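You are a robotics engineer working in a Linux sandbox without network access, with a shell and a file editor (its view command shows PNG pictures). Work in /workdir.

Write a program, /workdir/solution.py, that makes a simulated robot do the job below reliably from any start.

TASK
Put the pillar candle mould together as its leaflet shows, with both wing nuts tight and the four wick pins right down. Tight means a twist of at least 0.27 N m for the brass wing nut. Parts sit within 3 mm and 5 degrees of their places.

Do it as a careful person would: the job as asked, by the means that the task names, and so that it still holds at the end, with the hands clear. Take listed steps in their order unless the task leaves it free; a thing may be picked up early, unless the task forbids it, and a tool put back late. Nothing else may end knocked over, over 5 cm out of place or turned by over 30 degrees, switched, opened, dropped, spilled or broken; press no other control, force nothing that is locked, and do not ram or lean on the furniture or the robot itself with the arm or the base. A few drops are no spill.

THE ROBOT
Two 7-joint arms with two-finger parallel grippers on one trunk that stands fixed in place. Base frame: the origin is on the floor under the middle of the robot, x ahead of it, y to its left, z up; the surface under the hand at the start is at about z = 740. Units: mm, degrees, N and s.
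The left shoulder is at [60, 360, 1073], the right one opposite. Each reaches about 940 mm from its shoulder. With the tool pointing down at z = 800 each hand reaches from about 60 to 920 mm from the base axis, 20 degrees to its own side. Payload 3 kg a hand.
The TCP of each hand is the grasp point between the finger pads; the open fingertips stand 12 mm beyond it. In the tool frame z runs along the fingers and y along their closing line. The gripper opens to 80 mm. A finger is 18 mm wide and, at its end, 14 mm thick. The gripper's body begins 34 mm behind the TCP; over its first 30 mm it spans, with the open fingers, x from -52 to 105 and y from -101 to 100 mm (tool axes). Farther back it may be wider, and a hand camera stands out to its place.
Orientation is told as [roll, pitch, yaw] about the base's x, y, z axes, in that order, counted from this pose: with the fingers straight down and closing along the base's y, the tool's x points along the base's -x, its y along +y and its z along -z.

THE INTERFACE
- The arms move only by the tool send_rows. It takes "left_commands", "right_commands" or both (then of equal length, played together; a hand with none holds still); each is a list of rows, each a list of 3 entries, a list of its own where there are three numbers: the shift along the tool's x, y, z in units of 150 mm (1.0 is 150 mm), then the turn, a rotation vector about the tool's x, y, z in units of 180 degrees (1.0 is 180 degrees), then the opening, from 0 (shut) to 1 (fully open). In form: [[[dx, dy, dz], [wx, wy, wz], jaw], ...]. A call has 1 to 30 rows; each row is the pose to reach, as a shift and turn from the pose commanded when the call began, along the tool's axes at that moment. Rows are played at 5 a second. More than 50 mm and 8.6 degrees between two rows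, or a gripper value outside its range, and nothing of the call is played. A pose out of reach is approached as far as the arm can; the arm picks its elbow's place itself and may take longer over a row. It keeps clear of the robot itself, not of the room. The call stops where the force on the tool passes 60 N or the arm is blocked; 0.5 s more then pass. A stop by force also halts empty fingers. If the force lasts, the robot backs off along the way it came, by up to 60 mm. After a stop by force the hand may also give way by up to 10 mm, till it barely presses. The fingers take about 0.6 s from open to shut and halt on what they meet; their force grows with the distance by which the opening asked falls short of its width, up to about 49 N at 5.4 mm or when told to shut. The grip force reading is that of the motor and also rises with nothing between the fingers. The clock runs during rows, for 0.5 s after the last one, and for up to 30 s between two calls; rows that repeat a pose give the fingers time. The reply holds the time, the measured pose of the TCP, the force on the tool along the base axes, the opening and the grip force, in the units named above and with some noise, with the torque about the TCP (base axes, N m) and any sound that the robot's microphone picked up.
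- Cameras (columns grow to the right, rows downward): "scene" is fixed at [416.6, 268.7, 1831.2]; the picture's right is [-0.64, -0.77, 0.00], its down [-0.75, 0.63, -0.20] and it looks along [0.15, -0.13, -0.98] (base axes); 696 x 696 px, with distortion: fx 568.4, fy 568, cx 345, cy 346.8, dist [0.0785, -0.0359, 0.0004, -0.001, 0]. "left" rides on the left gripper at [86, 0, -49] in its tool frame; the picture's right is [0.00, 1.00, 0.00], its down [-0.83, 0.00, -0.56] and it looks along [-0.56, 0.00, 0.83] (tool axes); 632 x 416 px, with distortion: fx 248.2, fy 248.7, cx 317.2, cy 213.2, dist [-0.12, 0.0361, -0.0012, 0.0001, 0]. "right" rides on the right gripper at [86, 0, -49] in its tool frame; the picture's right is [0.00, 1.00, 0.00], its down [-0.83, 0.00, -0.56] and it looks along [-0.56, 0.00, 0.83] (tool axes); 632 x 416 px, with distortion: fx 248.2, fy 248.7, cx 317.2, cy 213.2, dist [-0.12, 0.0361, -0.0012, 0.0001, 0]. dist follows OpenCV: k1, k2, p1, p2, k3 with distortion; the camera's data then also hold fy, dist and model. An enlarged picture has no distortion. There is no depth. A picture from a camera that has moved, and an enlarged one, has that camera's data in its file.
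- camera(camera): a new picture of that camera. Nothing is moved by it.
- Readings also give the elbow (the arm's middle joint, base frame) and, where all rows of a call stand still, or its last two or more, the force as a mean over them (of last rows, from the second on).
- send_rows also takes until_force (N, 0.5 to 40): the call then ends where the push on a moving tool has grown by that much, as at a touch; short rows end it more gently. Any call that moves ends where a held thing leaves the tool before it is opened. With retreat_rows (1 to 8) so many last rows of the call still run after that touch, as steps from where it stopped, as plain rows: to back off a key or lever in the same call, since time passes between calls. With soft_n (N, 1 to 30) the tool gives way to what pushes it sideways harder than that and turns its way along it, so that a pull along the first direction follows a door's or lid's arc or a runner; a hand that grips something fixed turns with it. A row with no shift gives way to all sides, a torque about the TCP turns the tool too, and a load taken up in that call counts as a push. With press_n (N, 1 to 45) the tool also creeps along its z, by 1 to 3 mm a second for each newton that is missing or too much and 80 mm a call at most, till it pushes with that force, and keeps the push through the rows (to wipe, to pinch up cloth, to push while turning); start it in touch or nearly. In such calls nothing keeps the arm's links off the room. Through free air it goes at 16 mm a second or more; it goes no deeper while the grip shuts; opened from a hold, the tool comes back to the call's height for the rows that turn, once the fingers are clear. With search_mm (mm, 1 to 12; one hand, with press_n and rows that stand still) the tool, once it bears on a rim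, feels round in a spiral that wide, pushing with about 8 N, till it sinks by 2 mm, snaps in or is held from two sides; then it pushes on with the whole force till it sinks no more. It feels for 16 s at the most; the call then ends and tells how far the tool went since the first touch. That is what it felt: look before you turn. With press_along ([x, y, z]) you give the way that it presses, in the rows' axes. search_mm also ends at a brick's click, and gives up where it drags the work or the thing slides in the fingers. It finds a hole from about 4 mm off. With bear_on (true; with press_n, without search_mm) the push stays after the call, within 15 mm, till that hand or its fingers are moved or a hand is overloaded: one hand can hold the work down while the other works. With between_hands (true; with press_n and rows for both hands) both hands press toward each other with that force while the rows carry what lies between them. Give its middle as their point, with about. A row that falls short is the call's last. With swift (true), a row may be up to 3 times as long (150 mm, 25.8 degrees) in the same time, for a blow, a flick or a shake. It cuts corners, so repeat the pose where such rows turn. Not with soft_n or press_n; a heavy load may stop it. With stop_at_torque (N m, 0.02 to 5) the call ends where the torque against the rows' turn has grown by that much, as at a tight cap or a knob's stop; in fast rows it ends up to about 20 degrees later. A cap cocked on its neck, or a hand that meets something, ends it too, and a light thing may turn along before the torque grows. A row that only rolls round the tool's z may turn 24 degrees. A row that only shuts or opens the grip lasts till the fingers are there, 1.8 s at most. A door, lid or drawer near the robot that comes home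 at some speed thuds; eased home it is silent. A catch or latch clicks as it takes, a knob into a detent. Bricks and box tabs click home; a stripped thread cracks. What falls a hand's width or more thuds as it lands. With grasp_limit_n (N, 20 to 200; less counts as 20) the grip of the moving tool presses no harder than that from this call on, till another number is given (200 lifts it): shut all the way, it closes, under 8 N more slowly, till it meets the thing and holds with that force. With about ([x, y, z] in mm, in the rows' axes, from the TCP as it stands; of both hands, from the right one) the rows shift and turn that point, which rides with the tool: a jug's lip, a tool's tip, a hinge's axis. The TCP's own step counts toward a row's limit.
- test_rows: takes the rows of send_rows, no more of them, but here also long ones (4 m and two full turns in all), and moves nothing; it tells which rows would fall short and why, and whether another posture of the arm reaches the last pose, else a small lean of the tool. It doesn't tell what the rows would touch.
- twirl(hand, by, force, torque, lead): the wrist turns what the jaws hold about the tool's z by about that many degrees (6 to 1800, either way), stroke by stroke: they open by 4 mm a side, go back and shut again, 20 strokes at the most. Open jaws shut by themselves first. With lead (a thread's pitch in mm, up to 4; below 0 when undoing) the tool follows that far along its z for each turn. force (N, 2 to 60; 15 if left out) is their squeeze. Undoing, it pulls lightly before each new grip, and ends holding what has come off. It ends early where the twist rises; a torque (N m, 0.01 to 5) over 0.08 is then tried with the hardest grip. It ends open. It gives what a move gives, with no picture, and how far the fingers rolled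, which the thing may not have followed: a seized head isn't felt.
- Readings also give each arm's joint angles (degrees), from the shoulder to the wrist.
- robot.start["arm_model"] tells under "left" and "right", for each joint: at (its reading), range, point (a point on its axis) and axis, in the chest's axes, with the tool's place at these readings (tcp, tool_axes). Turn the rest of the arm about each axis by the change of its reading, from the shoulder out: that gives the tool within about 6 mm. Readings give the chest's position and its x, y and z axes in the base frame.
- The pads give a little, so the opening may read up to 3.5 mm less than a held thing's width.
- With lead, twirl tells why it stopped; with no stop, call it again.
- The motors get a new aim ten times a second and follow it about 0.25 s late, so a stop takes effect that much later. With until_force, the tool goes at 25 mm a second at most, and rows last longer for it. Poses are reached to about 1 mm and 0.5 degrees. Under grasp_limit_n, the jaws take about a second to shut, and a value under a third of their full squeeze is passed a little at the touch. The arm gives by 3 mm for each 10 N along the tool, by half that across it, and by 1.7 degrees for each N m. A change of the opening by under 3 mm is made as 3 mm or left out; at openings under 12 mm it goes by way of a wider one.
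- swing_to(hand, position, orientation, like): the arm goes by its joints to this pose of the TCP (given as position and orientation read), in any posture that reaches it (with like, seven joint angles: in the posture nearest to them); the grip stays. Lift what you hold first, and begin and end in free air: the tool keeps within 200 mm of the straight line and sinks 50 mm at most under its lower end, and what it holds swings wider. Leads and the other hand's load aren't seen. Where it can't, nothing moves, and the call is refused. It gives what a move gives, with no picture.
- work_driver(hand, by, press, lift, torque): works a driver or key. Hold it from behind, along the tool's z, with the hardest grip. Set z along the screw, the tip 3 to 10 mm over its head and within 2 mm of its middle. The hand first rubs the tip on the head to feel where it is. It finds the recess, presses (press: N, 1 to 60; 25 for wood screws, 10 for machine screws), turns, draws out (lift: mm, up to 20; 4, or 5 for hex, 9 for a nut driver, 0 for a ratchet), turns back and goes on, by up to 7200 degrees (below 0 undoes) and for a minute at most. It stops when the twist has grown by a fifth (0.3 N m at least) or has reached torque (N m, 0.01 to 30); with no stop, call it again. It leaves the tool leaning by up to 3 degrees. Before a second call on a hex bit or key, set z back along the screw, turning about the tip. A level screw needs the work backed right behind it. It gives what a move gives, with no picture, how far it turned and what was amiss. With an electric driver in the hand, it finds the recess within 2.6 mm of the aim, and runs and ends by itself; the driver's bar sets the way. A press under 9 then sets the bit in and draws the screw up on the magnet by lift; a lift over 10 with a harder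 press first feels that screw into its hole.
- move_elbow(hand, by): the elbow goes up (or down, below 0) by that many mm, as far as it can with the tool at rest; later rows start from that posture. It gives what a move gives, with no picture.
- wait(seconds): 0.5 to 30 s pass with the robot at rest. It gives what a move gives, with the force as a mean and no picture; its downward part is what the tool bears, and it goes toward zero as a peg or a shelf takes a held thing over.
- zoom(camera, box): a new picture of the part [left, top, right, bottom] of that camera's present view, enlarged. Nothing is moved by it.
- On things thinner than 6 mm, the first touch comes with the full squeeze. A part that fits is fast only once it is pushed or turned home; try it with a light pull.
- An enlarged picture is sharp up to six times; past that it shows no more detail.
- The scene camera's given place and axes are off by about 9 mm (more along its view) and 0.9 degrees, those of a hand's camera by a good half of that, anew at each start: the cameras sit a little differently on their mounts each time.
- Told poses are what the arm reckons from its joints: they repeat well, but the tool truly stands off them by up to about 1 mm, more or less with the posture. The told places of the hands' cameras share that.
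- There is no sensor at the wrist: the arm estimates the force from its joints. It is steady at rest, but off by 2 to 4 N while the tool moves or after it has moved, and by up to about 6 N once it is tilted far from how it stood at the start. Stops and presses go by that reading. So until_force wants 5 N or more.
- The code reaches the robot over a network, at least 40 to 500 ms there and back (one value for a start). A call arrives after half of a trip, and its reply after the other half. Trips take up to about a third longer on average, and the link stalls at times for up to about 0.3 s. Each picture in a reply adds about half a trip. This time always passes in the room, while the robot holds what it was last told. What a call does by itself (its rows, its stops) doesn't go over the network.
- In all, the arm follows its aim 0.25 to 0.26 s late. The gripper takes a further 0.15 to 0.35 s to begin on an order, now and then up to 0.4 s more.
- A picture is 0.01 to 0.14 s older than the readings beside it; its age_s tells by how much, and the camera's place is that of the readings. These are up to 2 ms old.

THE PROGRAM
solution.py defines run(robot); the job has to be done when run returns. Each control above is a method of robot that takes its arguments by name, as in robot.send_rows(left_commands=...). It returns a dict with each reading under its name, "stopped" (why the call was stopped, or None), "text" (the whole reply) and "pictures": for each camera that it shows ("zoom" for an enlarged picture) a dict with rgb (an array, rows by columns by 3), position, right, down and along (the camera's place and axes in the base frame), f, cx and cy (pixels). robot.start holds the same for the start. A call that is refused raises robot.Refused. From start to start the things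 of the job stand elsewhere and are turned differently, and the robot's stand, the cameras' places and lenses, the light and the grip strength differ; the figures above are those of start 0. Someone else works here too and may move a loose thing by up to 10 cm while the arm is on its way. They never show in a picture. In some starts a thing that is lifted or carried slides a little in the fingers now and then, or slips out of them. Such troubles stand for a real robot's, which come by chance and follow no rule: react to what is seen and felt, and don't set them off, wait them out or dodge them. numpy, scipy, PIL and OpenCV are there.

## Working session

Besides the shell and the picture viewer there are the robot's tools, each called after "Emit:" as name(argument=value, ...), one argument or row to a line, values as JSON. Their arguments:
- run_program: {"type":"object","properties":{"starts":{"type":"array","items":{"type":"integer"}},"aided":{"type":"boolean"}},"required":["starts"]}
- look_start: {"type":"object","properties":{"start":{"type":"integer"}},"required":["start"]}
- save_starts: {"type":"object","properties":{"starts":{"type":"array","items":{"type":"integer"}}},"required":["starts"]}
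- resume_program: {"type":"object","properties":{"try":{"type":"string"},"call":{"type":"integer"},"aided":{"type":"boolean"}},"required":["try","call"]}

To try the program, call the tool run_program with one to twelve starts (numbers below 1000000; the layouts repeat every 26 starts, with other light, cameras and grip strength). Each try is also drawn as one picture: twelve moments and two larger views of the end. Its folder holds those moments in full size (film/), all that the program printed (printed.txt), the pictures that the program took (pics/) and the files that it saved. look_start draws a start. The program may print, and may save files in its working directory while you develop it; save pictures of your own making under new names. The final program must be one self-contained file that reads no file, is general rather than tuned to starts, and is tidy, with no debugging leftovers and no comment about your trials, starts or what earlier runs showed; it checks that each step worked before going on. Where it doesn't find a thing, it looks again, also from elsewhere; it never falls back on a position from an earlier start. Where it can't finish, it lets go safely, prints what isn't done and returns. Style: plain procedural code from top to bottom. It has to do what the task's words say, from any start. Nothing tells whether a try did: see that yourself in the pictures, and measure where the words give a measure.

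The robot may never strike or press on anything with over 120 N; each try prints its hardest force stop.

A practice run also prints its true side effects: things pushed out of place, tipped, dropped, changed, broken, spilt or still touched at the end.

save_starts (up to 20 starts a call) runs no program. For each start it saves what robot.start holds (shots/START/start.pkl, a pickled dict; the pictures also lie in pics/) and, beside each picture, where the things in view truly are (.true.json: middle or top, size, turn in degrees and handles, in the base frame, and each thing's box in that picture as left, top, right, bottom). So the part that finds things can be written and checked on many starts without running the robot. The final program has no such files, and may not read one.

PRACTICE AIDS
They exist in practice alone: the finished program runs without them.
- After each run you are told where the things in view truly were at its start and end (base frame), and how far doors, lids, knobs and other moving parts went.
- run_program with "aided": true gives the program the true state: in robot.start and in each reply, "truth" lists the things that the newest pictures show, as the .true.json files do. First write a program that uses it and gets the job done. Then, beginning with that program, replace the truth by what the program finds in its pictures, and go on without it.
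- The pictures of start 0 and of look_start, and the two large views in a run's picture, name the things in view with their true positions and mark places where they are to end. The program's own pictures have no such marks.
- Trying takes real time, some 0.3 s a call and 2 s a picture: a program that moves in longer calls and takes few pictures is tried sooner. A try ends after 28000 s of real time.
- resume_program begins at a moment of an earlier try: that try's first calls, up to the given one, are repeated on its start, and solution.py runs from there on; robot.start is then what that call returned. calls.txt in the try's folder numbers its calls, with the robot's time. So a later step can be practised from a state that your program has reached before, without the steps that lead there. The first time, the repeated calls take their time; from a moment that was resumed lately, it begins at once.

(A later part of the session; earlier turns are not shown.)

```bash
cd /workdir/dev; wc -l p*.py x_*.py; cat mk.sh; cat p1_core.py
```

```text
  285 p1_core.py
  226 p2_vision.py
   76 p3_find.py
  181 p4_plan.py
  132 p5_survey.py
  304 p6_handle.py
  245 p7_build.py
  132 p8_main.py
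   40 plan.py
   81 x_hook.py
   16 x_run.py
   13 x_run_plugs.py
   17 x_survey.py
 1748 total
#!/bin/sh
cd /workdir/dev; cat p[0-9]_*.py "$@" > ../solution.py; python3 -m pyflakes ../solution.py 2>/dev/null | head; python3 -c "import ast;ast.parse(open('/workdir/solution.py').read())"
"""Puts the pillar candle mould together: plugs, tubes, top plate, wing nuts, pin guides, wick pins.

Lengths are in mm and angles in degrees. A pose is a pair (position, rotation matrix) in the base
frame. The tool's attitude is (yaw, tilt, roll): a positive tilt lifts the hand's camera.
"""
from types import SimpleNamespace

import cv2
import numpy as np
from scipy.optimize import least_squares
from scipy.spatial.transform import Rotation

S = SimpleNamespace()  # what is known of the robot and the table

UP = np.array([0.0, 0.0, 1.0])
SHOULDER = {"left": np.array([60.0, 360.0, 1073.0]), "right": np.array([60.0, -360.0, 1073.0])}
FULL_STRETCH = 716.0  # from shoulder to wrist
SIDE = {"left": 1, "right": -1}
PARK = {"left": np.array([380.0, 520.0, 1100.0]), "right": np.array([380.0, -520.0, 1100.0])}

SEATS = (-81.0, -27.0, 27.0, 81.0)  # along the stand, from its middle
RODS = (-128.0, 128.0)
HOLES = (-63.0, -21.0, 21.0, 63.0)  # along the pin holder
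STAND_TOP, ROD_TOP, PLATE_ON_REST = 16.0, 113.0, 20.0  # above the table
TUBE_HEIGHT, PLATE_THICK = 70.0, 8.0
PIN_LENGTH, PIN_IN_HOLDER, HOLDER_TOP = 116.0, 5.0, 40.0
THREAD_PITCH = 1.25
WING_PLAY = 39.0  # how far fingers set squarely between the wings of a nut turn before they touch
TIGHT = 0.42  # N m, with a margin for the error of the reading
TIP = 12.0  # from the TCP to the finger tips
GRIP_HEIGHT = {"plug": 18.5, "tube": 58.0, "plate": 13.0, "nut": 15.0, "guide": 19.5, "pin": 114.0}  # TCP over foot
WIDTH = {"plug": 46.0, "tube": 43.0, "plate": 28.0, "nut": 39.0, "guide": 37.5, "pin": 13.0}  # where they are gripped
FALLS_UPRIGHT = {"plug": 30, "tube": 6, "plate": 15, "nut": 21, "guide": 25}  # let go with less lean than this, a part stands up
KEYED = ("plate", "nut")  # these are gripped along their own x
PLACES = {"plug": SEATS, "tube": SEATS, "plate": (0.0,), "nut": RODS, "guide": SEATS, "pin": SEATS}  # the leaflet's order
HOME = {"plug": 12.0, "tube": 25.0, "plate": 95.0, "nut": 103.0, "guide": 97.4, "pin": 13.0}  # foot over table, in place
ENTRY = {"plug": 4.0, "tube": 9.0, "plate": 18.0, "nut": 10.0, "guide": 6.0, "pin": 99.4}  # how far each part goes in
LATER = {"nut": 8.5, "pin": 22.0}  # these are let go so far short, then screwed or pressed home
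HIGHEST = {"plug": 1.0, "tube": 5.0}  # a part that stops higher over its place, or else 3 mm, stands on a rim
HOST = {"tube": "plug", "nut": "plate", "guide": "plate", "pin": "guide"}
FALLEN_AT = {"plug": 23.0, "tube": 25.0, "nut": 6.0, "guide": 17.0, "pin": 7.0}
SEEN_AT = {"plug": 10.0, "tube": TUBE_HEIGHT, "nut": 9.0, "guide": 13.0, "pin": 113.0}  # heights of their tell-tales


class Trouble(Exception):
    """A step went wrong; the message says how."""


# ---------------------------------------------------------------- geometry

def vec(*values):
    return np.array(values, float)


def turn(axes, angles):
    return Rotation.from_euler(axes, angles, degrees=True).as_matrix()


def wrap(angle, period=360):
    return (angle + period / 2) % period - period / 2


def heading(direction):
    return np.degrees(np.arctan2(direction[1], direction[0]))


def length(v):
    return np.linalg.norm(v, axis=-1)


def frame(attitude):
    return turn("z", attitude[0]) @ np.diag([-1.0, 1.0, -1.0]) @ turn("YX", attitude[1:])


def carry(pose, points):
    return np.asarray(points, float) @ pose[1].T + pose[0]


def chain(first, second):
    return carry(first, second[0]), first[1] @ second[1]


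def inverse(pose):
    return -pose[0] @ pose[1], pose[1].T


def upright(position, yaw=0.0):
    return np.array(position, float), turn("z", yaw)


def lean(pose):
    return np.degrees(np.arccos(np.clip(pose[1][2, 2], -1, 1)))


def ring(radius, z, x=0.0):
    a = np.radians(np.arange(0, 360, 6))
    return np.column_stack([x + radius * np.cos(a), radius * np.sin(a), np.full(len(a), z)])


def drum(radius, low, high, x=0.0):
    return np.vstack([ring(radius, low, x), ring(radius, high, x)])


def block(xs, ys, zs):
    return np.array([(x, y, z) for x in xs for y in ys for z in zs], float)


def wing(side):
    rim = [(7.3, 1.4), (13.9, 4.1), (19.8, 14.0), (17.7, 20.7), (12.1, 19.7), (7.5, 11.7)]
    return np.array([(side * x, y, z) for x, z in rim for y in (-1.8, 1.8)])


def shape_of(solids, marks=(), shades=None):
    """Convex solids, convex marks on their top, and whether each mark is lighter (1) or darker (-1) inside."""
    return SimpleNamespace(solids=list(solids), marks=list(marks), shades=list(shades or [0] * len(marks)))


SHAPES = {  # each has its origin under its middle
    "plug": shape_of([drum(23, 1, 13), np.vstack([drum(18.7, 13, 19.5), ring(16.4, 22)])], [ring(16.2, 22)]),
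    "tube": shape_of([drum(21.8, 0, 70)], [ring(21.8, 70), ring(19.1, 69.2)], [1, -1]),
    "guide": shape_of([drum(19.1, 6, 15.1), drum(14.5, 1, 6)], [ring(19.1, 15.1), ring(11.9, 14.5), ring(6, 15.1)]),
    "pin": shape_of([np.vstack([drum(6.85, 101, 114.3), drum(5.8, 99.4, PIN_LENGTH)]), drum(1.85, 3, 99)]),
    "nut": shape_of([drum(7.9, 0, 11), wing(1), wing(-1)]),
    "plate": shape_of([], [block((-142, 142), (-26, 26), (PLATE_THICK,))]
                      + [ring(15.5, PLATE_THICK, x) for x in SEATS]),
    "stand": shape_of([], [block((-147.8, 147.8), (-36.8, 36.8), (STAND_TOP,))]
                      + [ring(3, ROD_TOP, x) for x in RODS] + [ring(24.5, STAND_TOP, x) for x in SEATS]),
    "leaflet": shape_of([], [np.array([(x, *edge) for x in (-212.0, 212.0) for edge in ((0, 4), (145, 260))])]),
}


# ---------------------------------------------------------------- moving the arms

def reading(hand, name):
    return np.array(S.reply[hand + "_" + name], float)


def tool_pose(hand):
    return reading(hand, "position"), turn("xyz", reading(hand, "orientation")) @ frame((0, 0, 0))


def bearing(hand, position):
    return heading(position - SHOULDER[hand])


def tool_attitude(hand):
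    """The measured attitude, with the yaw unwrapped as the wrist joint has it."""
    position, axes = tool_pose(hand)
    rough = bearing(hand, position) + SIDE[hand] * reading(hand, "joint angles")[6]
    yaw = rough + wrap(heading(-axes[:, 0]) - rough)
    tilt, roll, _ = Rotation.from_matrix(frame((yaw, 0, 0)).T @ axes).as_euler("YXZ", degrees=True)
    return vec(yaw, tilt, roll)


def resync(hand):
    S.at[hand], S.att[hand] = reading(hand, "position"), tool_attitude(hand)


def send(hand, rows, **options):
    S.reply = S.robot.send_rows(**{hand + "_commands": rows}, **options)
    return S.reply["stopped"]


def row(shift, rotation, opening):
    return [(np.asarray(shift) / 150).tolist(), (np.asarray(rotation) / 180).tolist(), float(opening) / 80]


def move(hand, position=None, attitude=None, step=45.0, swing=8.0, rest=1, **options):
    """Goes straight to a pose. Returns why the arm stopped early, or None."""
    goal = S.at[hand] if position is None else np.array(position, float)
    end = S.att[hand] if attitude is None else np.array(attitude, float)
    while True:
        start, begin = S.at[hand], S.att[hand]
        axes = frame(begin)
        count = int(max(1, np.ceil(length(goal - start) / step), np.ceil(length(end - begin) / swing)))
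        rows = []
        for k in range(1, min(count, 20) + 1):
            S.at[hand], S.att[hand] = start + (goal - start) * k / count, begin + (end - begin) * k / count
            rotation = Rotation.from_matrix(axes.T @ frame(S.att[hand])).as_rotvec(degrees=True)
            rows.append(row((S.at[hand] - start) @ axes, rotation, S.jaw[hand]))
        stopped = send(hand, rows + rows[-1:] * rest, **options)
        off, askew = reading(hand, "position") - S.at[hand], tool_attitude(hand) - S.att[hand]
        free = reading(hand, "contact_force")[2] < 5
        if stopped or free and (length(off) > 2.5 or length(askew) > 1.5):
            resync(hand)
        elif free:
            S.at[hand], S.att[hand] = S.at[hand] + 0.4 * off, S.att[hand] + 0.4 * askew
        if not stopped and length(off) > 12:
            stopped = "fell short"
        if stopped or count <= 20:
            return stopped


def set_jaws(hand, opening, **options):
    S.jaw[hand] = opening
    send(hand, [row((0, 0, 0), (0, 0, 0), opening)] * 3, **options)
    return float(reading(hand, "opening"))


def pause(seconds=0.5):
    S.reply = S.robot.wait(seconds=seconds)


# ---------------------------------------------------------------- pictures

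def camera_pose(picture):
    axes = np.column_stack([picture["right"], picture["down"], picture["along"]])
    return np.array(picture["position"], float), Rotation.from_matrix(axes).as_matrix()


def nudged(pose, change):
    return chain(pose, (change[:3], Rotation.from_rotvec(change[3:], degrees=True).as_matrix()))


def project(view, points, eye=None):
    x, y, z = carry(inverse(eye or view.eye), np.atleast_2d(points)).T
    x, y = x / np.maximum(z, 5), y / np.maximum(z, 5)
    k1, k2, p1, p2, k3 = view.lens.get("dist", np.zeros(5))
    r2 = np.minimum(x * x + y * y, 9)
    gain = 1 + r2 * (k1 + r2 * (k2 + r2 * k3))
    u = x * gain + 2 * p1 * x * y + p2 * (r2 + 2 * x * x)
    v = y * gain + 2 * p2 * x * y + p1 * (r2 + 2 * y * y)
    lens = view.lens
    return np.column_stack([lens["f"] * u + lens["cx"], lens.get("fy", lens["f"]) * v + lens["cy"]])


def fingers(opening):
    pieces = [block((-22, 22), np.linspace(-100, 100, 9), (-36, -60))]
    for side in (-1, 1):
        def across(*offsets):
            return [side * (opening / 2 + offset) for offset in offsets]
        pieces.append(block((-9, 9), across(0, 14), (-6, TIP)))
        pieces.append(np.vstack([block((-9, 9), across(7, 14), (-6,)), block((-11, 11), across(8, 26), (-25, -35))]))
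    return pieces


def cover(view, pieces, grow):
    """The mask of the pixels that these convex pieces cover, grown by some pixels."""
    mask = np.zeros(view.rgb.shape[:2], np.uint8)
    for piece in pieces:
        cv2.fillConvexPoly(mask, cv2.convexHull(np.int32(project(view, piece).clip(-5000, 5000).round())), 1)
    kernel = np.ones((2 * abs(grow) + 1,) * 2, np.uint8)
    return (cv2.dilate if grow > 0 else cv2.erode)(mask, kernel) > 0


def look(hand, points=None, margin=0.0):
    """A picture from a hand's camera, enlarged to the points and a margin round them if given."""
    if points is None:
        picture = S.robot.camera(camera=hand)["pictures"][hand]
    else:
        eye = nudged(chain(tool_pose(hand), S.mount[hand]), S.mount_error[hand])
        pixels = project(SimpleNamespace(eye=eye, lens=S.lens[hand]), points)
        size = vec(*S.lens[hand]["rgb"].shape[1::-1])
        scale = S.lens[hand]["f"] / length(np.atleast_2d(points) - eye[0]).min()
        low, high = (pixels.min(0) - margin * scale).clip(0, size), (pixels.max(0) + margin * scale).clip(0, size)
        half = size / 2 * np.clip(max(*(high - low) / size, scale / 4.5), 0.2, 0.98)
        middle = ((low + high) / 2).clip(half, size - half)
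        box = [int(round(v)) for v in np.r_[middle - half, middle + half]]
        picture = S.robot.zoom(camera=hand, box=box)["pictures"]["zoom"]
    told = camera_pose(picture)
    view = SimpleNamespace(hand=hand, lens=picture, rgb=picture["rgb"], told=told,
                           eye=nudged(told, S.mount_error[hand]), tool=chain(told, inverse(S.mount[hand])))
    view.soft = cv2.GaussianBlur(np.float32(view.rgb), (0, 0), 0.8)
    own = [carry(view.tool, piece) for piece in fingers(reading(hand, "opening"))]
    view.hidden = cover(view, own, int(picture["f"] / (90 if hand in S.calibrated else 25)))
    return view


def aim(hand, target, distance, attitude):
    """Where the tool has to be for its camera to face the target from that distance."""
    eye, axes = S.mount[hand]
    return target - frame(attitude) @ (eye + distance * (axes[:, 2] - 0.1 * axes[:, 1]))


def begin(robot):
    S.robot, S.reply, S.table = robot, robot.start, 740.0
    S.at, S.att, S.jaw, S.lens, S.mount, S.mount_error, S.wood = ({} for _ in range(7))
    S.calibrated, S.parts, S.scenery = set(), [], []
    S.setbacks, S.dice = 0, np.random.default_rng(0)  # after setbacks other ways get a chance
    for hand in SIDE:
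        resync(hand)
        S.jaw[hand] = 80.0
        S.lens[hand] = robot.start["pictures"][hand]
        S.mount[hand] = chain(inverse(tool_pose(hand)), camera_pose(S.lens[hand]))
        S.mount_error[hand] = np.zeros(6)
```

```bash
cd /workdir/dev; cat p7_build.py p8_main.py
```

```text
# ---------------------------------------------------------------- putting parts in their places

def occupant(kind, seat):
    return next((part for part in S.parts if part.kind == kind and part.seat == seat), None)


def host_of(kind, seat):
    """The part that receives this one; None where the stand does."""
    return occupant(HOST.get(kind), 0 if HOST.get(kind) == "plate" else seat)


def home(kind, seat):
    """Where a part's foot belongs: centred on what receives it."""
    host, centre = host_of(kind, seat), carry(S.stand, (seat, 0, 0))
    if host and kind != "nut":
        centre = carry(host.pose, (seat * (kind == "guide"), 0, 0))
    return vec(*centre[:2], S.table + HOME[kind])


def sits_at(part, place, short):
    off = part.pose[0] - place
    return length(off - np.clip(off[2], 0, short) * UP) < 2.8 and lean(part.pose) < 4


def seen_in_place(part, views=None, short=0.0):
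    """Whether a part is seen in its place in the mould, or at most that much short of it."""
    place, nut = home(part.kind, part.seat), part.kind == "nut"
    guess = upright(place + np.clip(part.pose[0][2] - place[2], 0, short) * UP, heading((part.pose if nut else S.stand)[1][:, 0]))
    spread = (0.7, 0.7, 2, 0.3, 0.3, 10) if nut else (1.5, 1.5, 0.3 + short / 4, 0.7, 0.7, 1)
    for angle in range(0, 180 if nut else 1, 20):
        part.pose = chain(guess, upright((0, 0, 0), angle))
        views = views or [look(part.hand, extent(part), 15)]
        if sight(part, views, spread, 3 + short / 3, needed=0.6 if nut else 0.5):
            return sits_at(part, place, short)
    return False


def shift_mould(pose):
    for part in S.parts:
        if part.seat is not None:
            part.pose = chain(pose, chain(inverse(S.stand), part.pose))
    S.stand = pose


def look_at_mould():
    """Pictures of the mould from both its long sides. Notes where it stands now."""
    views, across = [], heading(S.stand[1][:, 0]) + vec(-90, 90)
    S.jaw["left"] = 80
    for yaw in sorted(across, key=lambda angle: abs(angle - S.att["left"][0])):
        travel("left", S.stand[0] + 190 * UP, (yaw, 0, 0))
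        views.append(look("left", carry(S.stand, block((-150, 150), (-40, 40), (0, ROD_TOP))), 10))
    for reach in (12, 0):
        pose, quality, _ = fit(views, SHAPES["stand"], S.stand, (4, 4, 0.05, 0.02, 0.02, 2), reach, rods(S.stand) + silhouettes())
        if quality < 0.45:
            raise Trouble("the stand is not where it was")
        shift_mould(pose)
    return views


def best_seating(part, seat):
    """The best way to hold a part in its place, or None if this grip does not allow any."""
    kind, hand, place = part.kind, part.hand, home(part.kind, seat)
    choices = {"plate": heading(S.stand[1][:, 0]) + vec(-90, 90), "nut": [bearing(hand, place) + 70]}
    ways = [carrying(part, place + {"plate": 5, "pin": 21}.get(kind, 1) * UP, yaw) for yaw in choices.get(kind, yaws(hand, place, 6))]
    if kind not in ("plate", "pin") and (hand == "right" or abs(ways[0][1][1]) > 23):
        return None
    return cheapest([(hand, *way, 0) for way in ways], WIDTH[kind] + 11)


def fetch(part, seat):
    """Takes a part up so that it can go into its place, by way of a better spot if need be. Returns the yaw for it."""
    for _ in range(8):
        grip = best_grip(part)
        if not grip:
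            draw_in(part)
        elif not pick(part, grip):
            continue
        elif seating := best_seating(part, seat):
            return seating.attitude[0]
        else:
            set_down(part)
        if lean(part.pose) < 6 and (grip or part.kind not in KEYED):
            part.pose = upright([*part.pose[0][:2], S.table], heading(part.pose[1][:, 0]))
        elif not examine(part, vec(*middle_of(part)[:2], S.table)):
            raise Trouble("the " + part.kind + " did not stay where it was put")
    raise Trouble("no grip on the " + part.kind + " suits its place")


def start_thread(nut, place, yaw):
    """Gives a held nut its first turn on the rod and pulls lightly. Returns whether the thread has taken."""
    for angle in (60, 120, 180, 240):
        go("left", *carrying(nut, place - (0.5 + THREAD_PITCH * angle / 360) * UP, yaw - angle), rest=0)
    pause()
    low = reading("left", "position")
    go("left", low + 2.5 * UP, rest=3)
    print("PULL", reading("left", "position") - low, reading("left", "contact_force"))
    rise = reading("left", "position")[2] - low[2]
    go("left", low)
    return rise < 1.3


def arm_error(part, seat, view):
    """How far off its known place the mould appears from the arm's present posture."""
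    host = host_of(part.kind, seat)
    shape, pose = (visible_shape(host), host.pose) if host else (SHAPES["stand"], S.stand)
    blockers = [piece for piece in rods(S.stand) + silhouettes(host) if piece[:, 2].max() > pose[0][2] + 12]
    seen, quality, _ = fit([view], shape, pose, (0.3, 0.3, 0.01, 0.01, 0.01, 0.01), 0, blockers)
    print("ARM", seen[0] - pose[0], quality)
    return (seen[0] - pose[0]) * (quality > 0.6 and length(seen[0] - pose[0]) < 2)


def insert(part, seat, yaw):
    """Lowers a held part into its place, feeling for it, and lets go."""
    kind, hand, place = part.kind, part.hand, home(part.kind, seat)
    short = LATER.get(kind, 0)
    position, attitude = carrying(part, place, yaw)
    travel(hand, position + (ENTRY[kind] + 12) * UP, attitude)
    for offset in ((0, 0), (0, 0), (1, 0), (-1, 0), (0, 1), (0, -1), (2.4, 0), (-2.4, 0), (0, 2), (0, -2)):
        view = check_load(part)
        if not view:
            raise Trouble("the " + kind + " is not made out in the fingers")
        if kind == "plate":
            yaw += wrap(heading(S.stand[1][:, 0]) - heading(frame(carrying(part, place, yaw)[1]) @ part.held[1][:, 0]), 180)
        target = place + arm_error(part, seat, view) + turn("z", yaw)[:, :2] @ offset
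        position, attitude = carrying(part, target, yaw)
        go(hand, position + (ENTRY[kind] + 4) * UP, attitude)
        move(hand, position + (short - 5) * UP, step=5 if kind == "pin" else 2.5, until_force=8)
        rest = reading(hand, "position")[2] - position[2]
        print("REST", kind, rest - short, reading(hand, "contact_force"))
        if not gripped(part, hand):
            raise Trouble("the " + part.kind + " left the fingers")
        if rest < short + HIGHEST.get(kind, 3) and (kind != "nut" or start_thread(part, target + short * UP, yaw)):
            part.seat = seat
            return let_go(part)
        go(hand, position + (ENTRY[kind] + 8) * UP, step=10)
    raise Trouble("the " + kind + " does not go into its place")


def twist():
    pause(1)
    return reading("left", "torque")[2]


def slacken(yaw):
    """Turns the fingers back off the wings. The arm may take that for losing a load, and stop once."""
    if move("left", None, (yaw, 0, 0), rest=0):
        go("left", None, (yaw, 0, 0), rest=0)


def felt_twist():
    """Turns on by small steps from slack fingers. Returns the greatest twist that the nut bears."""
    yaw = S.att["left"][0]
    slacken(yaw + 3)
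    idle, held = twist(), []
    for angle in (0.7, 1.5, 2.5, 4, 5.5):
        move("left", None, (yaw - angle, 0, 0))
        held.append(twist() - idle)
        if held[-1] > TIGHT or angle > 2 and max(held) < 0.12:
            break
    print("TWIST", np.round(held, 2), yaw, S.reply.get("sound"))
    return max(held)


def turn_nut(end, height):
    """Turns the fingers clockwise to that yaw, slowly where the nut may meet the plate. Returns whether it is tight."""
    slow_from = S.att["left"][0] - (height - 1.15) / THREAD_PITCH * 360
    if slow_from < S.att["left"][0] - 20:
        move("left", None, (max(end, slow_from), 0, 0), swing=23, stop_at_torque=0.45)
    while S.att["left"][0] > end + 2:
        before = twist()
        stopped = move("left", None, (max(end, S.att["left"][0] - 40), 0, 0), swing=2.5, stop_at_torque=0.3)
        held = felt_twist() if stopped or twist() - before > 0.17 else 0
        if held > TIGHT - 0.1:
            return True
        if held > 0.17:
            raise Trouble("the stand turns with the nut")
    return False


def screw_down(nut):
    """Runs a nut down and tightens it, half a turn at a time, with the fingers between its wings."""
    place = home("nut", nut.seat)
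    end = bearing("left", place) - 150
    nut.hand, S.jaw["left"] = "left", 20
    travel("left", vec(*place[:2], nut.pose[0][2] + 40), (end, 0, 0))
    for _ in range(26):
        if not seen_in_place(nut, None, LATER["nut"]):
            raise Trouble("the nut is not seen on its rod")
        foot, wings = nut.pose[0][2], heading(nut.pose[1][:, 0])
        print("NUT", nut.pose[0] - place, wings)
        go("left", None, (end + 60 + (wings - end - 80) % 180, 0, 0), swing=23)
        raise_elbow("left")
        go("left", vec(*place[:2], foot + 15), step=5, until_force=10)
        tight = turn_nut(end, foot - place[2])
        yaw = S.att["left"][0]
        nut.pose = upright([*place[:2], max(foot - THREAD_PITCH / 2, place[2])], yaw + WING_PLAY)
        slacken(yaw + 8)
        go("left", vec(*place[:2], foot + 40))
        if tight:
            return
    raise Trouble("the nut does not come tight")


def press_down(pin):
    """Presses a pin's knob with the shut fingers until it lies on its guide."""
    top = home("pin", pin.seat) + (PIN_LENGTH + TIP) * UP
    way = cheapest([(hand, top, (yaw, 0, 0), 9 * (hand != pin.hand)) for hand in SIDE for yaw in yaws(hand, top)], 0, pin)
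    if not way:
        raise Trouble("there is no room to press the pin down")
    pin.hand, S.jaw[way.hand] = way.hand, 0
    travel(way.hand, top + 45 * UP, way.attitude)
    set_jaws(way.hand, 0)
    for force in (10, 25, 40):
        touched = move(way.hand, top - (5 + force / 2.5) * UP, step=4 if force == 10 else 2, until_force=force)
        rest = reading(way.hand, "position")[2] - top[2]
        print("PRESS", rest, reading(way.hand, "contact_force"), S.reply.get("sound"))
        go(way.hand, top + (max(rest, 0) + 3) * UP)
        if rest < 1.2:
            break
    S.jaw[way.hand] = 40
    go(way.hand, top + 45 * UP)
    if not touched or abs(rest) > 2:
        raise Trouble("the pin does not go right down")


def fit_part(kind, seat):
    """Fills one place of the mould and checks it."""
    part = occupant(kind, seat)
    views = look_at_mould() if part and kind not in LATER else None
    if not part:
        part = min(loose(kind), key=lambda candidate: getattr(best_grip(candidate), "cost", np.inf))
        part.sure = False
        insert(part, seat, fetch(part, seat))
    if kind == "nut":
        screw_down(part)
        views = look_at_mould()
        if not seen_in_place(occupant("plate", 0), views):
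            raise Trouble("the plate is out of its place")
    if kind == "pin":
        press_down(part)
    if not seen_in_place(part, views):
        raise Trouble("the " + kind + " is not seen in its place")
    part.done = part.sure = True


# ---------------------------------------------------------------- after a setback

def clear_hand(hand):
    """Puts down what a hand holds, opens it and lifts it."""
    pause()
    resync(hand)
    part = load_of(hand)
    if part:
        part.pose = chain(tool_pose(hand), part.held)
        if gripped(part, hand):
            try:
                return set_down(part)
            except Trouble as trouble:
                print("While putting down:", trouble)
                if gripped(part, hand):
                    move(hand, vec(*S.at[hand][:2], S.table + 8), until_force=8)
        part.held = None
    set_jaws(hand, min(reading(hand, "opening") + 8, 80))
    go(hand, vec(*S.at[hand][:2], max(S.at[hand][2], S.table + 170)), step=20)


def audit():
    """Checks the stand and the uppermost parts of the mould. Those that are not in place count as loose again."""
    try:
        views = look_at_mould()
    except Trouble:
        travel("left", *LOOKOUTS[0])
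        kind, top = ("plate", HOME["nut"]) if occupant("plate", 0) else ("stand", STAND_TOP)
        place, axes = find_bar(look_round(), kind, top)[1]
        shift_mould((vec(*place[:2], S.table), axes))
        views = look_at_mould()
    for part in [part for part in S.parts if part.seat is not None]:
        hosts = [host_of(other.kind, other.seat) for other in S.parts if other.seat is not None]
        if any(host is part for host in hosts) or part.kind == "tube" and occupant("plate", 0):
            continue
        part.sure = seen_in_place(part, views, 0 if part.done else LATER.get(part.kind, 0))
        if not part.sure:
            print("A", part.kind, "is not in its place.")
            part.seat, part.done = None, False


def strays(part, views):
    """The places that look like a lost part and where no other is known to be, the likeliest first."""
    if part.kind == "plate":
        part.pose = find_bar(views, "plate", PLATE_ON_REST)[1]
        return [part.pose[0], vec(*part.pose[0][:2], S.table)]
    around, found = obstacles(part), []
    for floor in (0, 20, HOME["nut"]):
        for score, xy in spot(views, part.kind, floor) + spot(views, part.kind, floor, fallen=True):
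            place = vec(*xy, S.table + floor)
            borne = floor == 0 or gaps(place[None] - 12 * UP, around).min() < 5
            if borne and gaps(place[None] + 14 * UP, around).min() > 0 and not taken(part, place):
                found.append((score - length(place - part.pose[0]) / 2000, place))
    places = []
    for _, place in sorted(found, key=lambda entry: -entry[0]):
        if all(length((place - other)[:2]) > 15 for other in places):
            places.append(place)
    return places[:4]


def search(part):
    """Looks for a part where it was last, then all over the table from several places."""
    in_holder = part.kind == "pin" and part.hand is None
    if not in_holder:
        place = vec(*middle_of(part)[:2], max(extent(part)[:, 2].min(), S.table))
        while place[2] > S.table and gaps(place[None], obstacles(part)).min() > 2:
            place[2] -= 1
        if examine(part, place):
            return
    for shift in SHIFTS:
        S.jaw["left"] = 80
        travel("left", *LOOKOUTS[0])
        views = look_round(shift)
        if part.kind == "pin":
            S.holder = find_holder(views)[1]
            for score, xy in pins_in_holder(views):
                if score > 0.4 and not taken(part, xy):
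                    part.pose, part.hand = upright([*xy, S.table + PIN_IN_HOLDER]), None
                    return
        if any(examine(part, place) for place in strays(part, views)):
            return
    raise Trouble("a " + part.kind + " is nowhere to be seen")


def locate(part):
    """Finds a part whose pose is in doubt, and notes if it has come to lie in a place of the mould."""
    search(part)
    part.sure = True
    for kind, seat in open_places():
        if kind == part.kind == open_places()[0][0] and not occupant(kind, seat) and sits_at(part, home(kind, seat), LATER.get(kind, 0)):
            part.seat = seat


def open_places():
    return [(kind, seat) for kind, seats in PLACES.items() for seat in seats if not getattr(occupant(kind, seat), "done", False)]


def assemble():
    """Fills the places in the leaflet's order, and looks everything over after a setback and at the end."""
    doubt, mishaps = False, 0
    while S.setbacks < 8 and mishaps < 25:
        try:
            if doubt or not open_places():
                for hand in SIDE:
                    clear_hand(hand)
                audit()
                if not open_places():
                    return
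            for part in S.parts:
                if not part.sure:
                    locate(part)
            fit_part(*open_places()[0])
            doubt, S.setbacks = False, 0
        except (Trouble, S.robot.Refused) as trouble:
            print("Setback:", trouble)
            doubt, mishaps, S.setbacks = True, mishaps + 1, S.setbacks + 1


def run(robot):
    begin(robot)
    try:
        survey()
        assemble()
        for hand in SIDE:
            clear_hand(hand)
            travel(hand, PARK[hand], (0, 0, 0))
    except (Trouble, robot.Refused) as trouble:
        print("Stopped:", trouble)
    missing = [kind for kind, _ in open_places()]
    print("Not done: " + ", ".join(missing) if missing else "The mould is put together.")
```

```bash
cd /workdir/dev; cat p6_handle.py
```

```text
# ---------------------------------------------------------------- picking up and putting down

def extent(part):
    return carry(part.pose, np.vstack(solids_of(part.kind)))


def middle_of(part):
    """The middle of a part, or of a pin's knob."""
    return carry(part.pose, solids_of("pin")[0]).mean(0) if part.kind == "pin" else extent(part).mean(0)


def in_front(view, piece, part):
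    points = extent(part)
    return piece[:, 2].max() > points[:, 2].max() - 8 and length(piece - view.eye[0]).min() < length(points - view.eye[0]).min()


def visible_shape(part):
    """A part's shape, less what is sunk in the mould or the holder, and squashed if it is rubber in a grip."""
    shape, scale, floor = SHAPES[part.kind], 1, vec(-np.inf, -np.inf, 0)
    if part.kind == "plug" and part.held is not None:
        scale = (1, (reading(part.hand, "opening") + 1.5) / WIDTH["plug"], 1)
    if part.kind in ("plug", "guide", "pin") and part.seat is not None:
        floor[2] = S.table + HOME[part.kind] + ENTRY[part.kind] - part.pose[0][2]
    elif part.kind == "pin" and part.hand is None:
        floor[2] = HOLDER_TOP - PIN_IN_HOLDER
        shape = shape_of(shape.solids + [ring(3.6, 0)])
    return shape_of([np.maximum(solid * scale, floor) for solid in shape.solids],
                    [mark * scale for mark in shape.marks], shape.shades)


def sight(part, views, spread, reach, axes=np.eye(3), needed=0.5):
    """Fits a part's pose to some pictures. Returns whether the part is there."""
    pieces = rods(S.stand) + silhouettes(part)
    blockers = [piece for piece in pieces if any(in_front(view, piece, part) for view in views)]
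    pose, quality, _ = fit(views, visible_shape(part), part.pose, spread, reach, blockers, axes)
    if quality > needed:
        part.pose = pose
    return quality > needed


def postures(kind):
    """The ways that a part may lie, as rotations."""
    ways = [(0, 0, 0)]
    if kind == "plate":
        ways += [(yaw, 0, 0) for yaw in range(-178, 0, 2)]
    elif kind == "nut":
        ways += [(yaw, 0, 0) for yaw in range(15, 180, 15)]
        ways += [(yaw, 90, roll) for yaw in range(0, 360, 15) for roll in (71, 90, 109)]
    elif kind == "pin":
        ways += [(yaw, 87, 0) for yaw in range(0, 360, 4)]
    elif kind == "tube":
        ways += [(yaw, slant, 0) for slant in (20, 70) for yaw in range(0, 360, 30)]
        ways += [(yaw, 90, 0) for yaw in range(0, 180, 10)]
    else:
        ways += [(0, 180, 0)] + [(yaw, slant, 0) for slant in (25, 55, 90, 150) for yaw in range(0, 360, 20)]
    return turn("ZYZ", ways)


def recognise(kind, views, place, blockers):
    """The pose in which a part lying on a place explains the pictures best, as (quality, pose)."""
    shape, guesses = SHAPES[kind], []
    for axes in postures(kind):
        points = np.vstack(solids_of(kind)) @ axes.T
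        middle = np.vstack(solids_of(kind)[:1 if kind == "pin" else None]).mean(0) @ axes.T
        pose, votes = (place - (*middle[:2], points[:, 2].min()), axes), 0
        for view in views:
            edge, normals, shades = outline(view, shape, pose, blockers)
            if len(edge) >= 10:
                edge = carry(pose, edge)
                votes += best_shift(view, project(view, edge), normals, shades, 12 * scale_at(view, edge))[1]
        guesses.append((votes, pose))
    guesses.sort(key=lambda guess: -guess[0])
    fits = [fit(views, shape, pose, (8, 8, 4, 8, 8, 8), 12, blockers) for _, pose in guesses[:8]]
    pose, quality, _ = max(fits, key=lambda result: result[1])
    return quality, pose


def taken(part, place):
    """Whether another part of the same kind is known to be at a place."""
    return any(other.kind == part.kind and other is not part and other.sure
               and length(middle_of(other)[:2] - place[:2]) < 20 for other in S.parts)


def examine(part, place):
    """Looks closely at a place from two sides. Returns whether the part is there, in whatever posture."""
    views, target = [], place + 12 * UP
    for vantage in vantages("left", target):
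        S.jaw["left"] = 80
        travel("left", vantage.position, vantage.attitude)
        views.append(look("left", target, {"plate": 160, "pin": 120}.get(part.kind, 75)))
    quality, pose = recognise(part.kind, views, place, rods(S.stand))
    print("EXAMINE", part.kind, quality, pose[0], lean(pose))
    if quality < 0.6 or taken(part, middle_of(SimpleNamespace(kind=part.kind, pose=pose))):
        return False
    part.pose = pose
    return True


def gripped(part, hand):
    return -4.5 - 13 * (part.kind == "plug") < reading(hand, "opening") - WIDTH[part.kind] < 3


def check_load(part):
    """Measures how a part lies in the fingers. Returns the picture, or None if the part is not made out."""
    part.pose = chain(tool_pose(part.hand), part.held)
    if not gripped(part, part.hand):
        raise Trouble("the " + part.kind + " has left the fingers")
    view = look(part.hand, extent(part), 12)
    spread = vec(2, 0.4, 2, 0.4, 1 if part.kind == "pin" else 3, 3 if part.kind == "nut" else 0.6)
    for slack, needed in ((1, 0.6), (3, 0.4)):
        if sight(part, [view], spread * slack, 6 * slack, view.tool[1], needed):
            shift, axes = chain(inverse(view.tool), part.pose)
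            part.held = shift - part.depth_error, axes
            return view
    return None


def grip_point(part, tilt):
    """Where the TCP holds a part: on its axis, but high enough for the finger tips to clear what it lies on."""
    point = carry(part.pose, (0, 0, GRIP_HEIGHT[part.kind]))
    floor = S.table if part.kind == "plate" else max(extent(part)[:, 2].min(), S.table)
    return vec(*point[:2], max(point[2], floor + 0.8 + abs(turn("y", tilt)[2]) @ (9, 0, TIP)))


def grip_yaw(part):
    return heading(part.pose[1][:, 2]) if lean(part.pose) > 12 else heading(part.pose[1][:, 0]) + 90


def grips(part, hand):
    """The ways to grip a part. A lying one is best taken with the tool leaning well towards its top."""
    slant, axes, choices = lean(part.pose), part.pose[1], yaws(hand, part.pose[0])
    if part.kind in KEYED or 12 < slant < 168:
        choices = grip_yaw(part) + np.arange(-360, 361, 180)
    for yaw in choices:
        towards = 1 if slant > 168 else np.cos(np.radians(yaw - heading(axes[:, 2])))
        for tilt in (0, 10, -10, 20, -20, 30, -30, 40, -40, 50, -50) + (5, -5, 15, -15, 25, -25, 47) * (len(choices) < 9):
            cost = 4 * (tilt != 0) + abs(tilt) / 10 + 60 * (hand == "right")
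            if slant > 12:
                cost += abs(towards * tilt - min(slant, 50)) / 4 if towards * tilt > min(slant - 30, 46) else 25
            yield hand, grip_point(part, tilt), (yaw, tilt, 0), cost
            if slant <= 12 and abs(tilt) >= 20 and part.kind in ("plug", "tube", "guide"):  # the very tips reach farther
                yield hand, grip_point(part, tilt) + 7 * np.sign(tilt) * turn("z", yaw)[:, 0], (yaw, tilt, 0), cost + 15


def best_grip(part):
    return cheapest([grip for hand in SIDE for grip in grips(part, hand)], WIDTH[part.kind] + 13, part)


def hover(way):
    """The place above a pose from where a part is looked at, as high as the arm reaches."""
    heights = [height for height in (70, 55, 40) if stretch(way.hand, way.position + height * UP, way.attitude) < FULL_STRETCH]
    return way.position + max(heights, default=30) * UP


def approach(part, way):
    """Goes above a pose at a part and looks where exactly the part is."""
    travel(way.hand, hover(way), way.attitude)
    spread = (5, 5, 0.2, 1.5, 1.5, 3) if part.kind == "pin" or lean(part.pose) > 12 else (5, 5, 0.2, 0.1, 0.1, 3)
    if not sight(part, [look(way.hand, extent(part), 25)], spread, 12):
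        raise Trouble("the " + part.kind + " is not where it was")


def touches(part):
    """The ways to set the tips of the shut fingers on the top of a part."""
    top = vec(*middle_of(part)[:2], min(extent(part)[:, 2].max(), S.table + (17 if part.kind == "plug" else 99)))
    tips = block((-9, 9), (-14, 14), (TIP,))
    for hand in SIDE:
        outward = turn("z", bearing(hand, top))[:, 0]
        for attitude in block(yaws(hand, top, 8), (0, 15, -15, 30, -30), (0, 20, -20, 30, -30, 36, -36)):
            corners = tips @ frame(attitude).T
            lowest = np.average(corners, 0, np.exp(-corners[:, 2] / 2))
            for short in (0, 8):
                yield hand, top - lowest - short * outward, attitude, length(attitude[1:]) / 10 + short + 10 * (hand == "right")


def draw_in(part):
    """Slides a part that cannot be gripped where it lies to a place where it can."""
    pose, around, shifts = part.pose, obstacles(part), []
    for shift in np.vstack([ring(distance, 0)[::3] for distance in (40, 80)]):
        part.pose = pose[0] + shift, pose[1]
        on_table = carry(inverse(S.bench), part.pose[0])[1] < S.bench_width - 30
        grip = on_table and gaps(swept(extent(part), -0.8 * shift), around).min() > 4 and best_grip(part)
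        shifts += [(grip.cost, shift)] if grip else []
    part.pose = pose
    for _, shift in sorted(shifts, key=lambda entry: entry[0])[:6]:
        way = cheapest(touches(part), 0, part, shift)
        if way:
            break
    else:
        raise Trouble("there is no room to grip the " + part.kind)
    S.jaw[way.hand] = 60
    approach(part, way)
    position = way.position + part.pose[0] - pose[0]
    if not cheapest([(way.hand, position, way.attitude, 0)], 0, part):
        return
    set_jaws(way.hand, 0)
    go(way.hand, vec(*position[:2], S.at[way.hand][2]))
    move(way.hand, position - 15 * UP, step=3, until_force=7)
    if S.at[way.hand][2] > position[2] + 4:
        raise Trouble("the fingers do not get down to the " + part.kind)
    part.pose = part.pose[0] + shift, part.pose[1]
    go(way.hand, vec(*position[:2], S.at[way.hand][2] - 0.7) + shift, step=5, until_force=25)
    go(way.hand, S.at[way.hand] + 50 * UP)


def pick(part, grip):
    """Grips a part. Returns False if the grip does not suit the part as it is seen from close by."""
    hand, attitude = grip.hand, grip.attitude
    offset = grip.position - grip_point(part, attitude[1])
    S.jaw[hand] = WIDTH[part.kind] + 13
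    approach(part, grip)
    position = grip_point(part, attitude[1]) + offset
    if part.kind in KEYED or 15 < lean(part.pose) < 165:
        attitude[0] += wrap(grip_yaw(part) - attitude[0], 180)
    if not cheapest([(hand, position, attitude, 0)], S.jaw[hand], part):
        return False
    go(hand, vec(*position[:2], position[2] + 25 if grip.gap > 8 else S.at[hand][2]), attitude)
    go(hand, position, step=8, until_force=10)
    set_jaws(hand, 0)
    if not gripped(part, hand):
        raise Trouble("the grip on the " + part.kind + " failed")
    shift, axes = chain(inverse(tool_pose(hand)), part.pose)
    shift[1] = -GRIP_HEIGHT[part.kind] * axes[1, 2]
    part.hand, part.held = hand, (shift, axes if part.kind in KEYED else axes @ turn("z", heading(axes[1]) - 90))
    part.depth_error, ray = 0, shift - S.mount[hand][0]
    if part.kind != "pin" and check_load(part):  # a picture tells distance poorly, so later ones go by this one
        part.depth_error = ray * ray.dot(part.held[0] - shift) / ray.dot(ray)
        part.held = part.held[0] - part.depth_error, part.held[1]
    return True


def carrying(part, place, yaw):
    """The tool's position and attitude that stand a held part upright at a place."""
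    x, y, z = part.held[1][:, 2]
    attitude = vec(yaw, heading((np.hypot(y, z), x)), heading((-z, -y)))
    return place - frame(attitude) @ part.held[0], attitude


def let_go(part):
    hand = part.hand
    part.pose = chain(tool_pose(hand), part.held)
    set_jaws(hand, WIDTH[part.kind] + 11)
    part.held = None
    go(hand, S.at[hand] + 60 * UP, step=20)


def free_spots(near):
    """Places on the table with much room round them, that the left hand reaches from straight above."""
    around = obstacles()
    spots = block(np.arange(460, 740, 20), np.arange(-100, 520, 20), (S.table,))
    room = np.array([gaps(spot[None], around).min() for spot in spots])
    worth = room.clip(None, 110) - length(spots - near) / 40 - (length((spots - SHOULDER["left"])[:, :2]) - 720).clip(0)
    for _ in range(6):
        best = spots[worth.argmax()]
        worth[length(spots - best) < 70] = -np.inf
        yield best


def load_points(part, position, attitude):
    return carry(chain((position, frame(attitude)), part.held), np.vstack(solids_of(part.kind)))


def resting(part, spot, attitude):
    """Where the tool has to be for its load to touch the table at a spot."""
    points = load_points(part, np.zeros(3), attitude)
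    return spot - (*points[:, :2].mean(0), points[:, 2].min())


def landings(part, spots):
    """The ways to put a held part down: upright, else on its side, else as it was taken."""
    x, _, z = part.held[1][:, 2]
    erect, hand, around = heading((-z, x)), part.hand, obstacles()
    for spot in spots:
        for tilt in {S.att[hand][1].round(), 0, *np.linspace(-55, 55, 23), erect if abs(erect) < 55 else 0}:
            slant = abs(wrap(tilt - erect))
            if slant < FALLS_UPRIGHT.get(part.kind, 0):
                cost = slant
            elif abs(slant - 90) < 11 or abs(slant - lean(part.pose)) < 3:
                cost = 100 + abs(slant - 90)
            else:
                continue
            for yaw in yaws(hand, spot, 15):
                position, extra = resting(part, spot, (yaw, tilt, 0)), 0
                if slant > 45:  # it has to be taken up again with the tool leaning towards its top
                    top = wrap(heading(frame((yaw, tilt, 0)) @ part.held[1][:, 2]))
                    again = [cheapest([("left", spot + 17 * UP, (top + off, 50, 0), 0)], WIDTH[part.kind] + 13) for off in (-15, 15)]
                    extra = sum(grip.cost if grip else 50 for grip in again)
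                if gaps(load_points(part, position, (yaw, tilt, 0)), around).min() > 10:
                    yield hand, position, (yaw, tilt, 0), cost + extra


def set_down(part):
    """Puts a held part down on a free spot, as nearly upright as the hand can."""
    landing = cheapest(landings(part, free_spots(part.pose[0])), WIDTH[part.kind] + 11)
    if not landing:
        raise Trouble("there is no room to put the " + part.kind + " down")
    hand, attitude = part.hand, landing.attitude
    spot = landing.position - resting(part, np.zeros(3), attitude)
    travel(hand, landing.position + 12 * UP, attitude)
    beyond = 0.7 if check_load(part) else 8
    move(hand, resting(part, spot, attitude) - beyond * UP, step=3, until_force=8)
    let_go(part)
```

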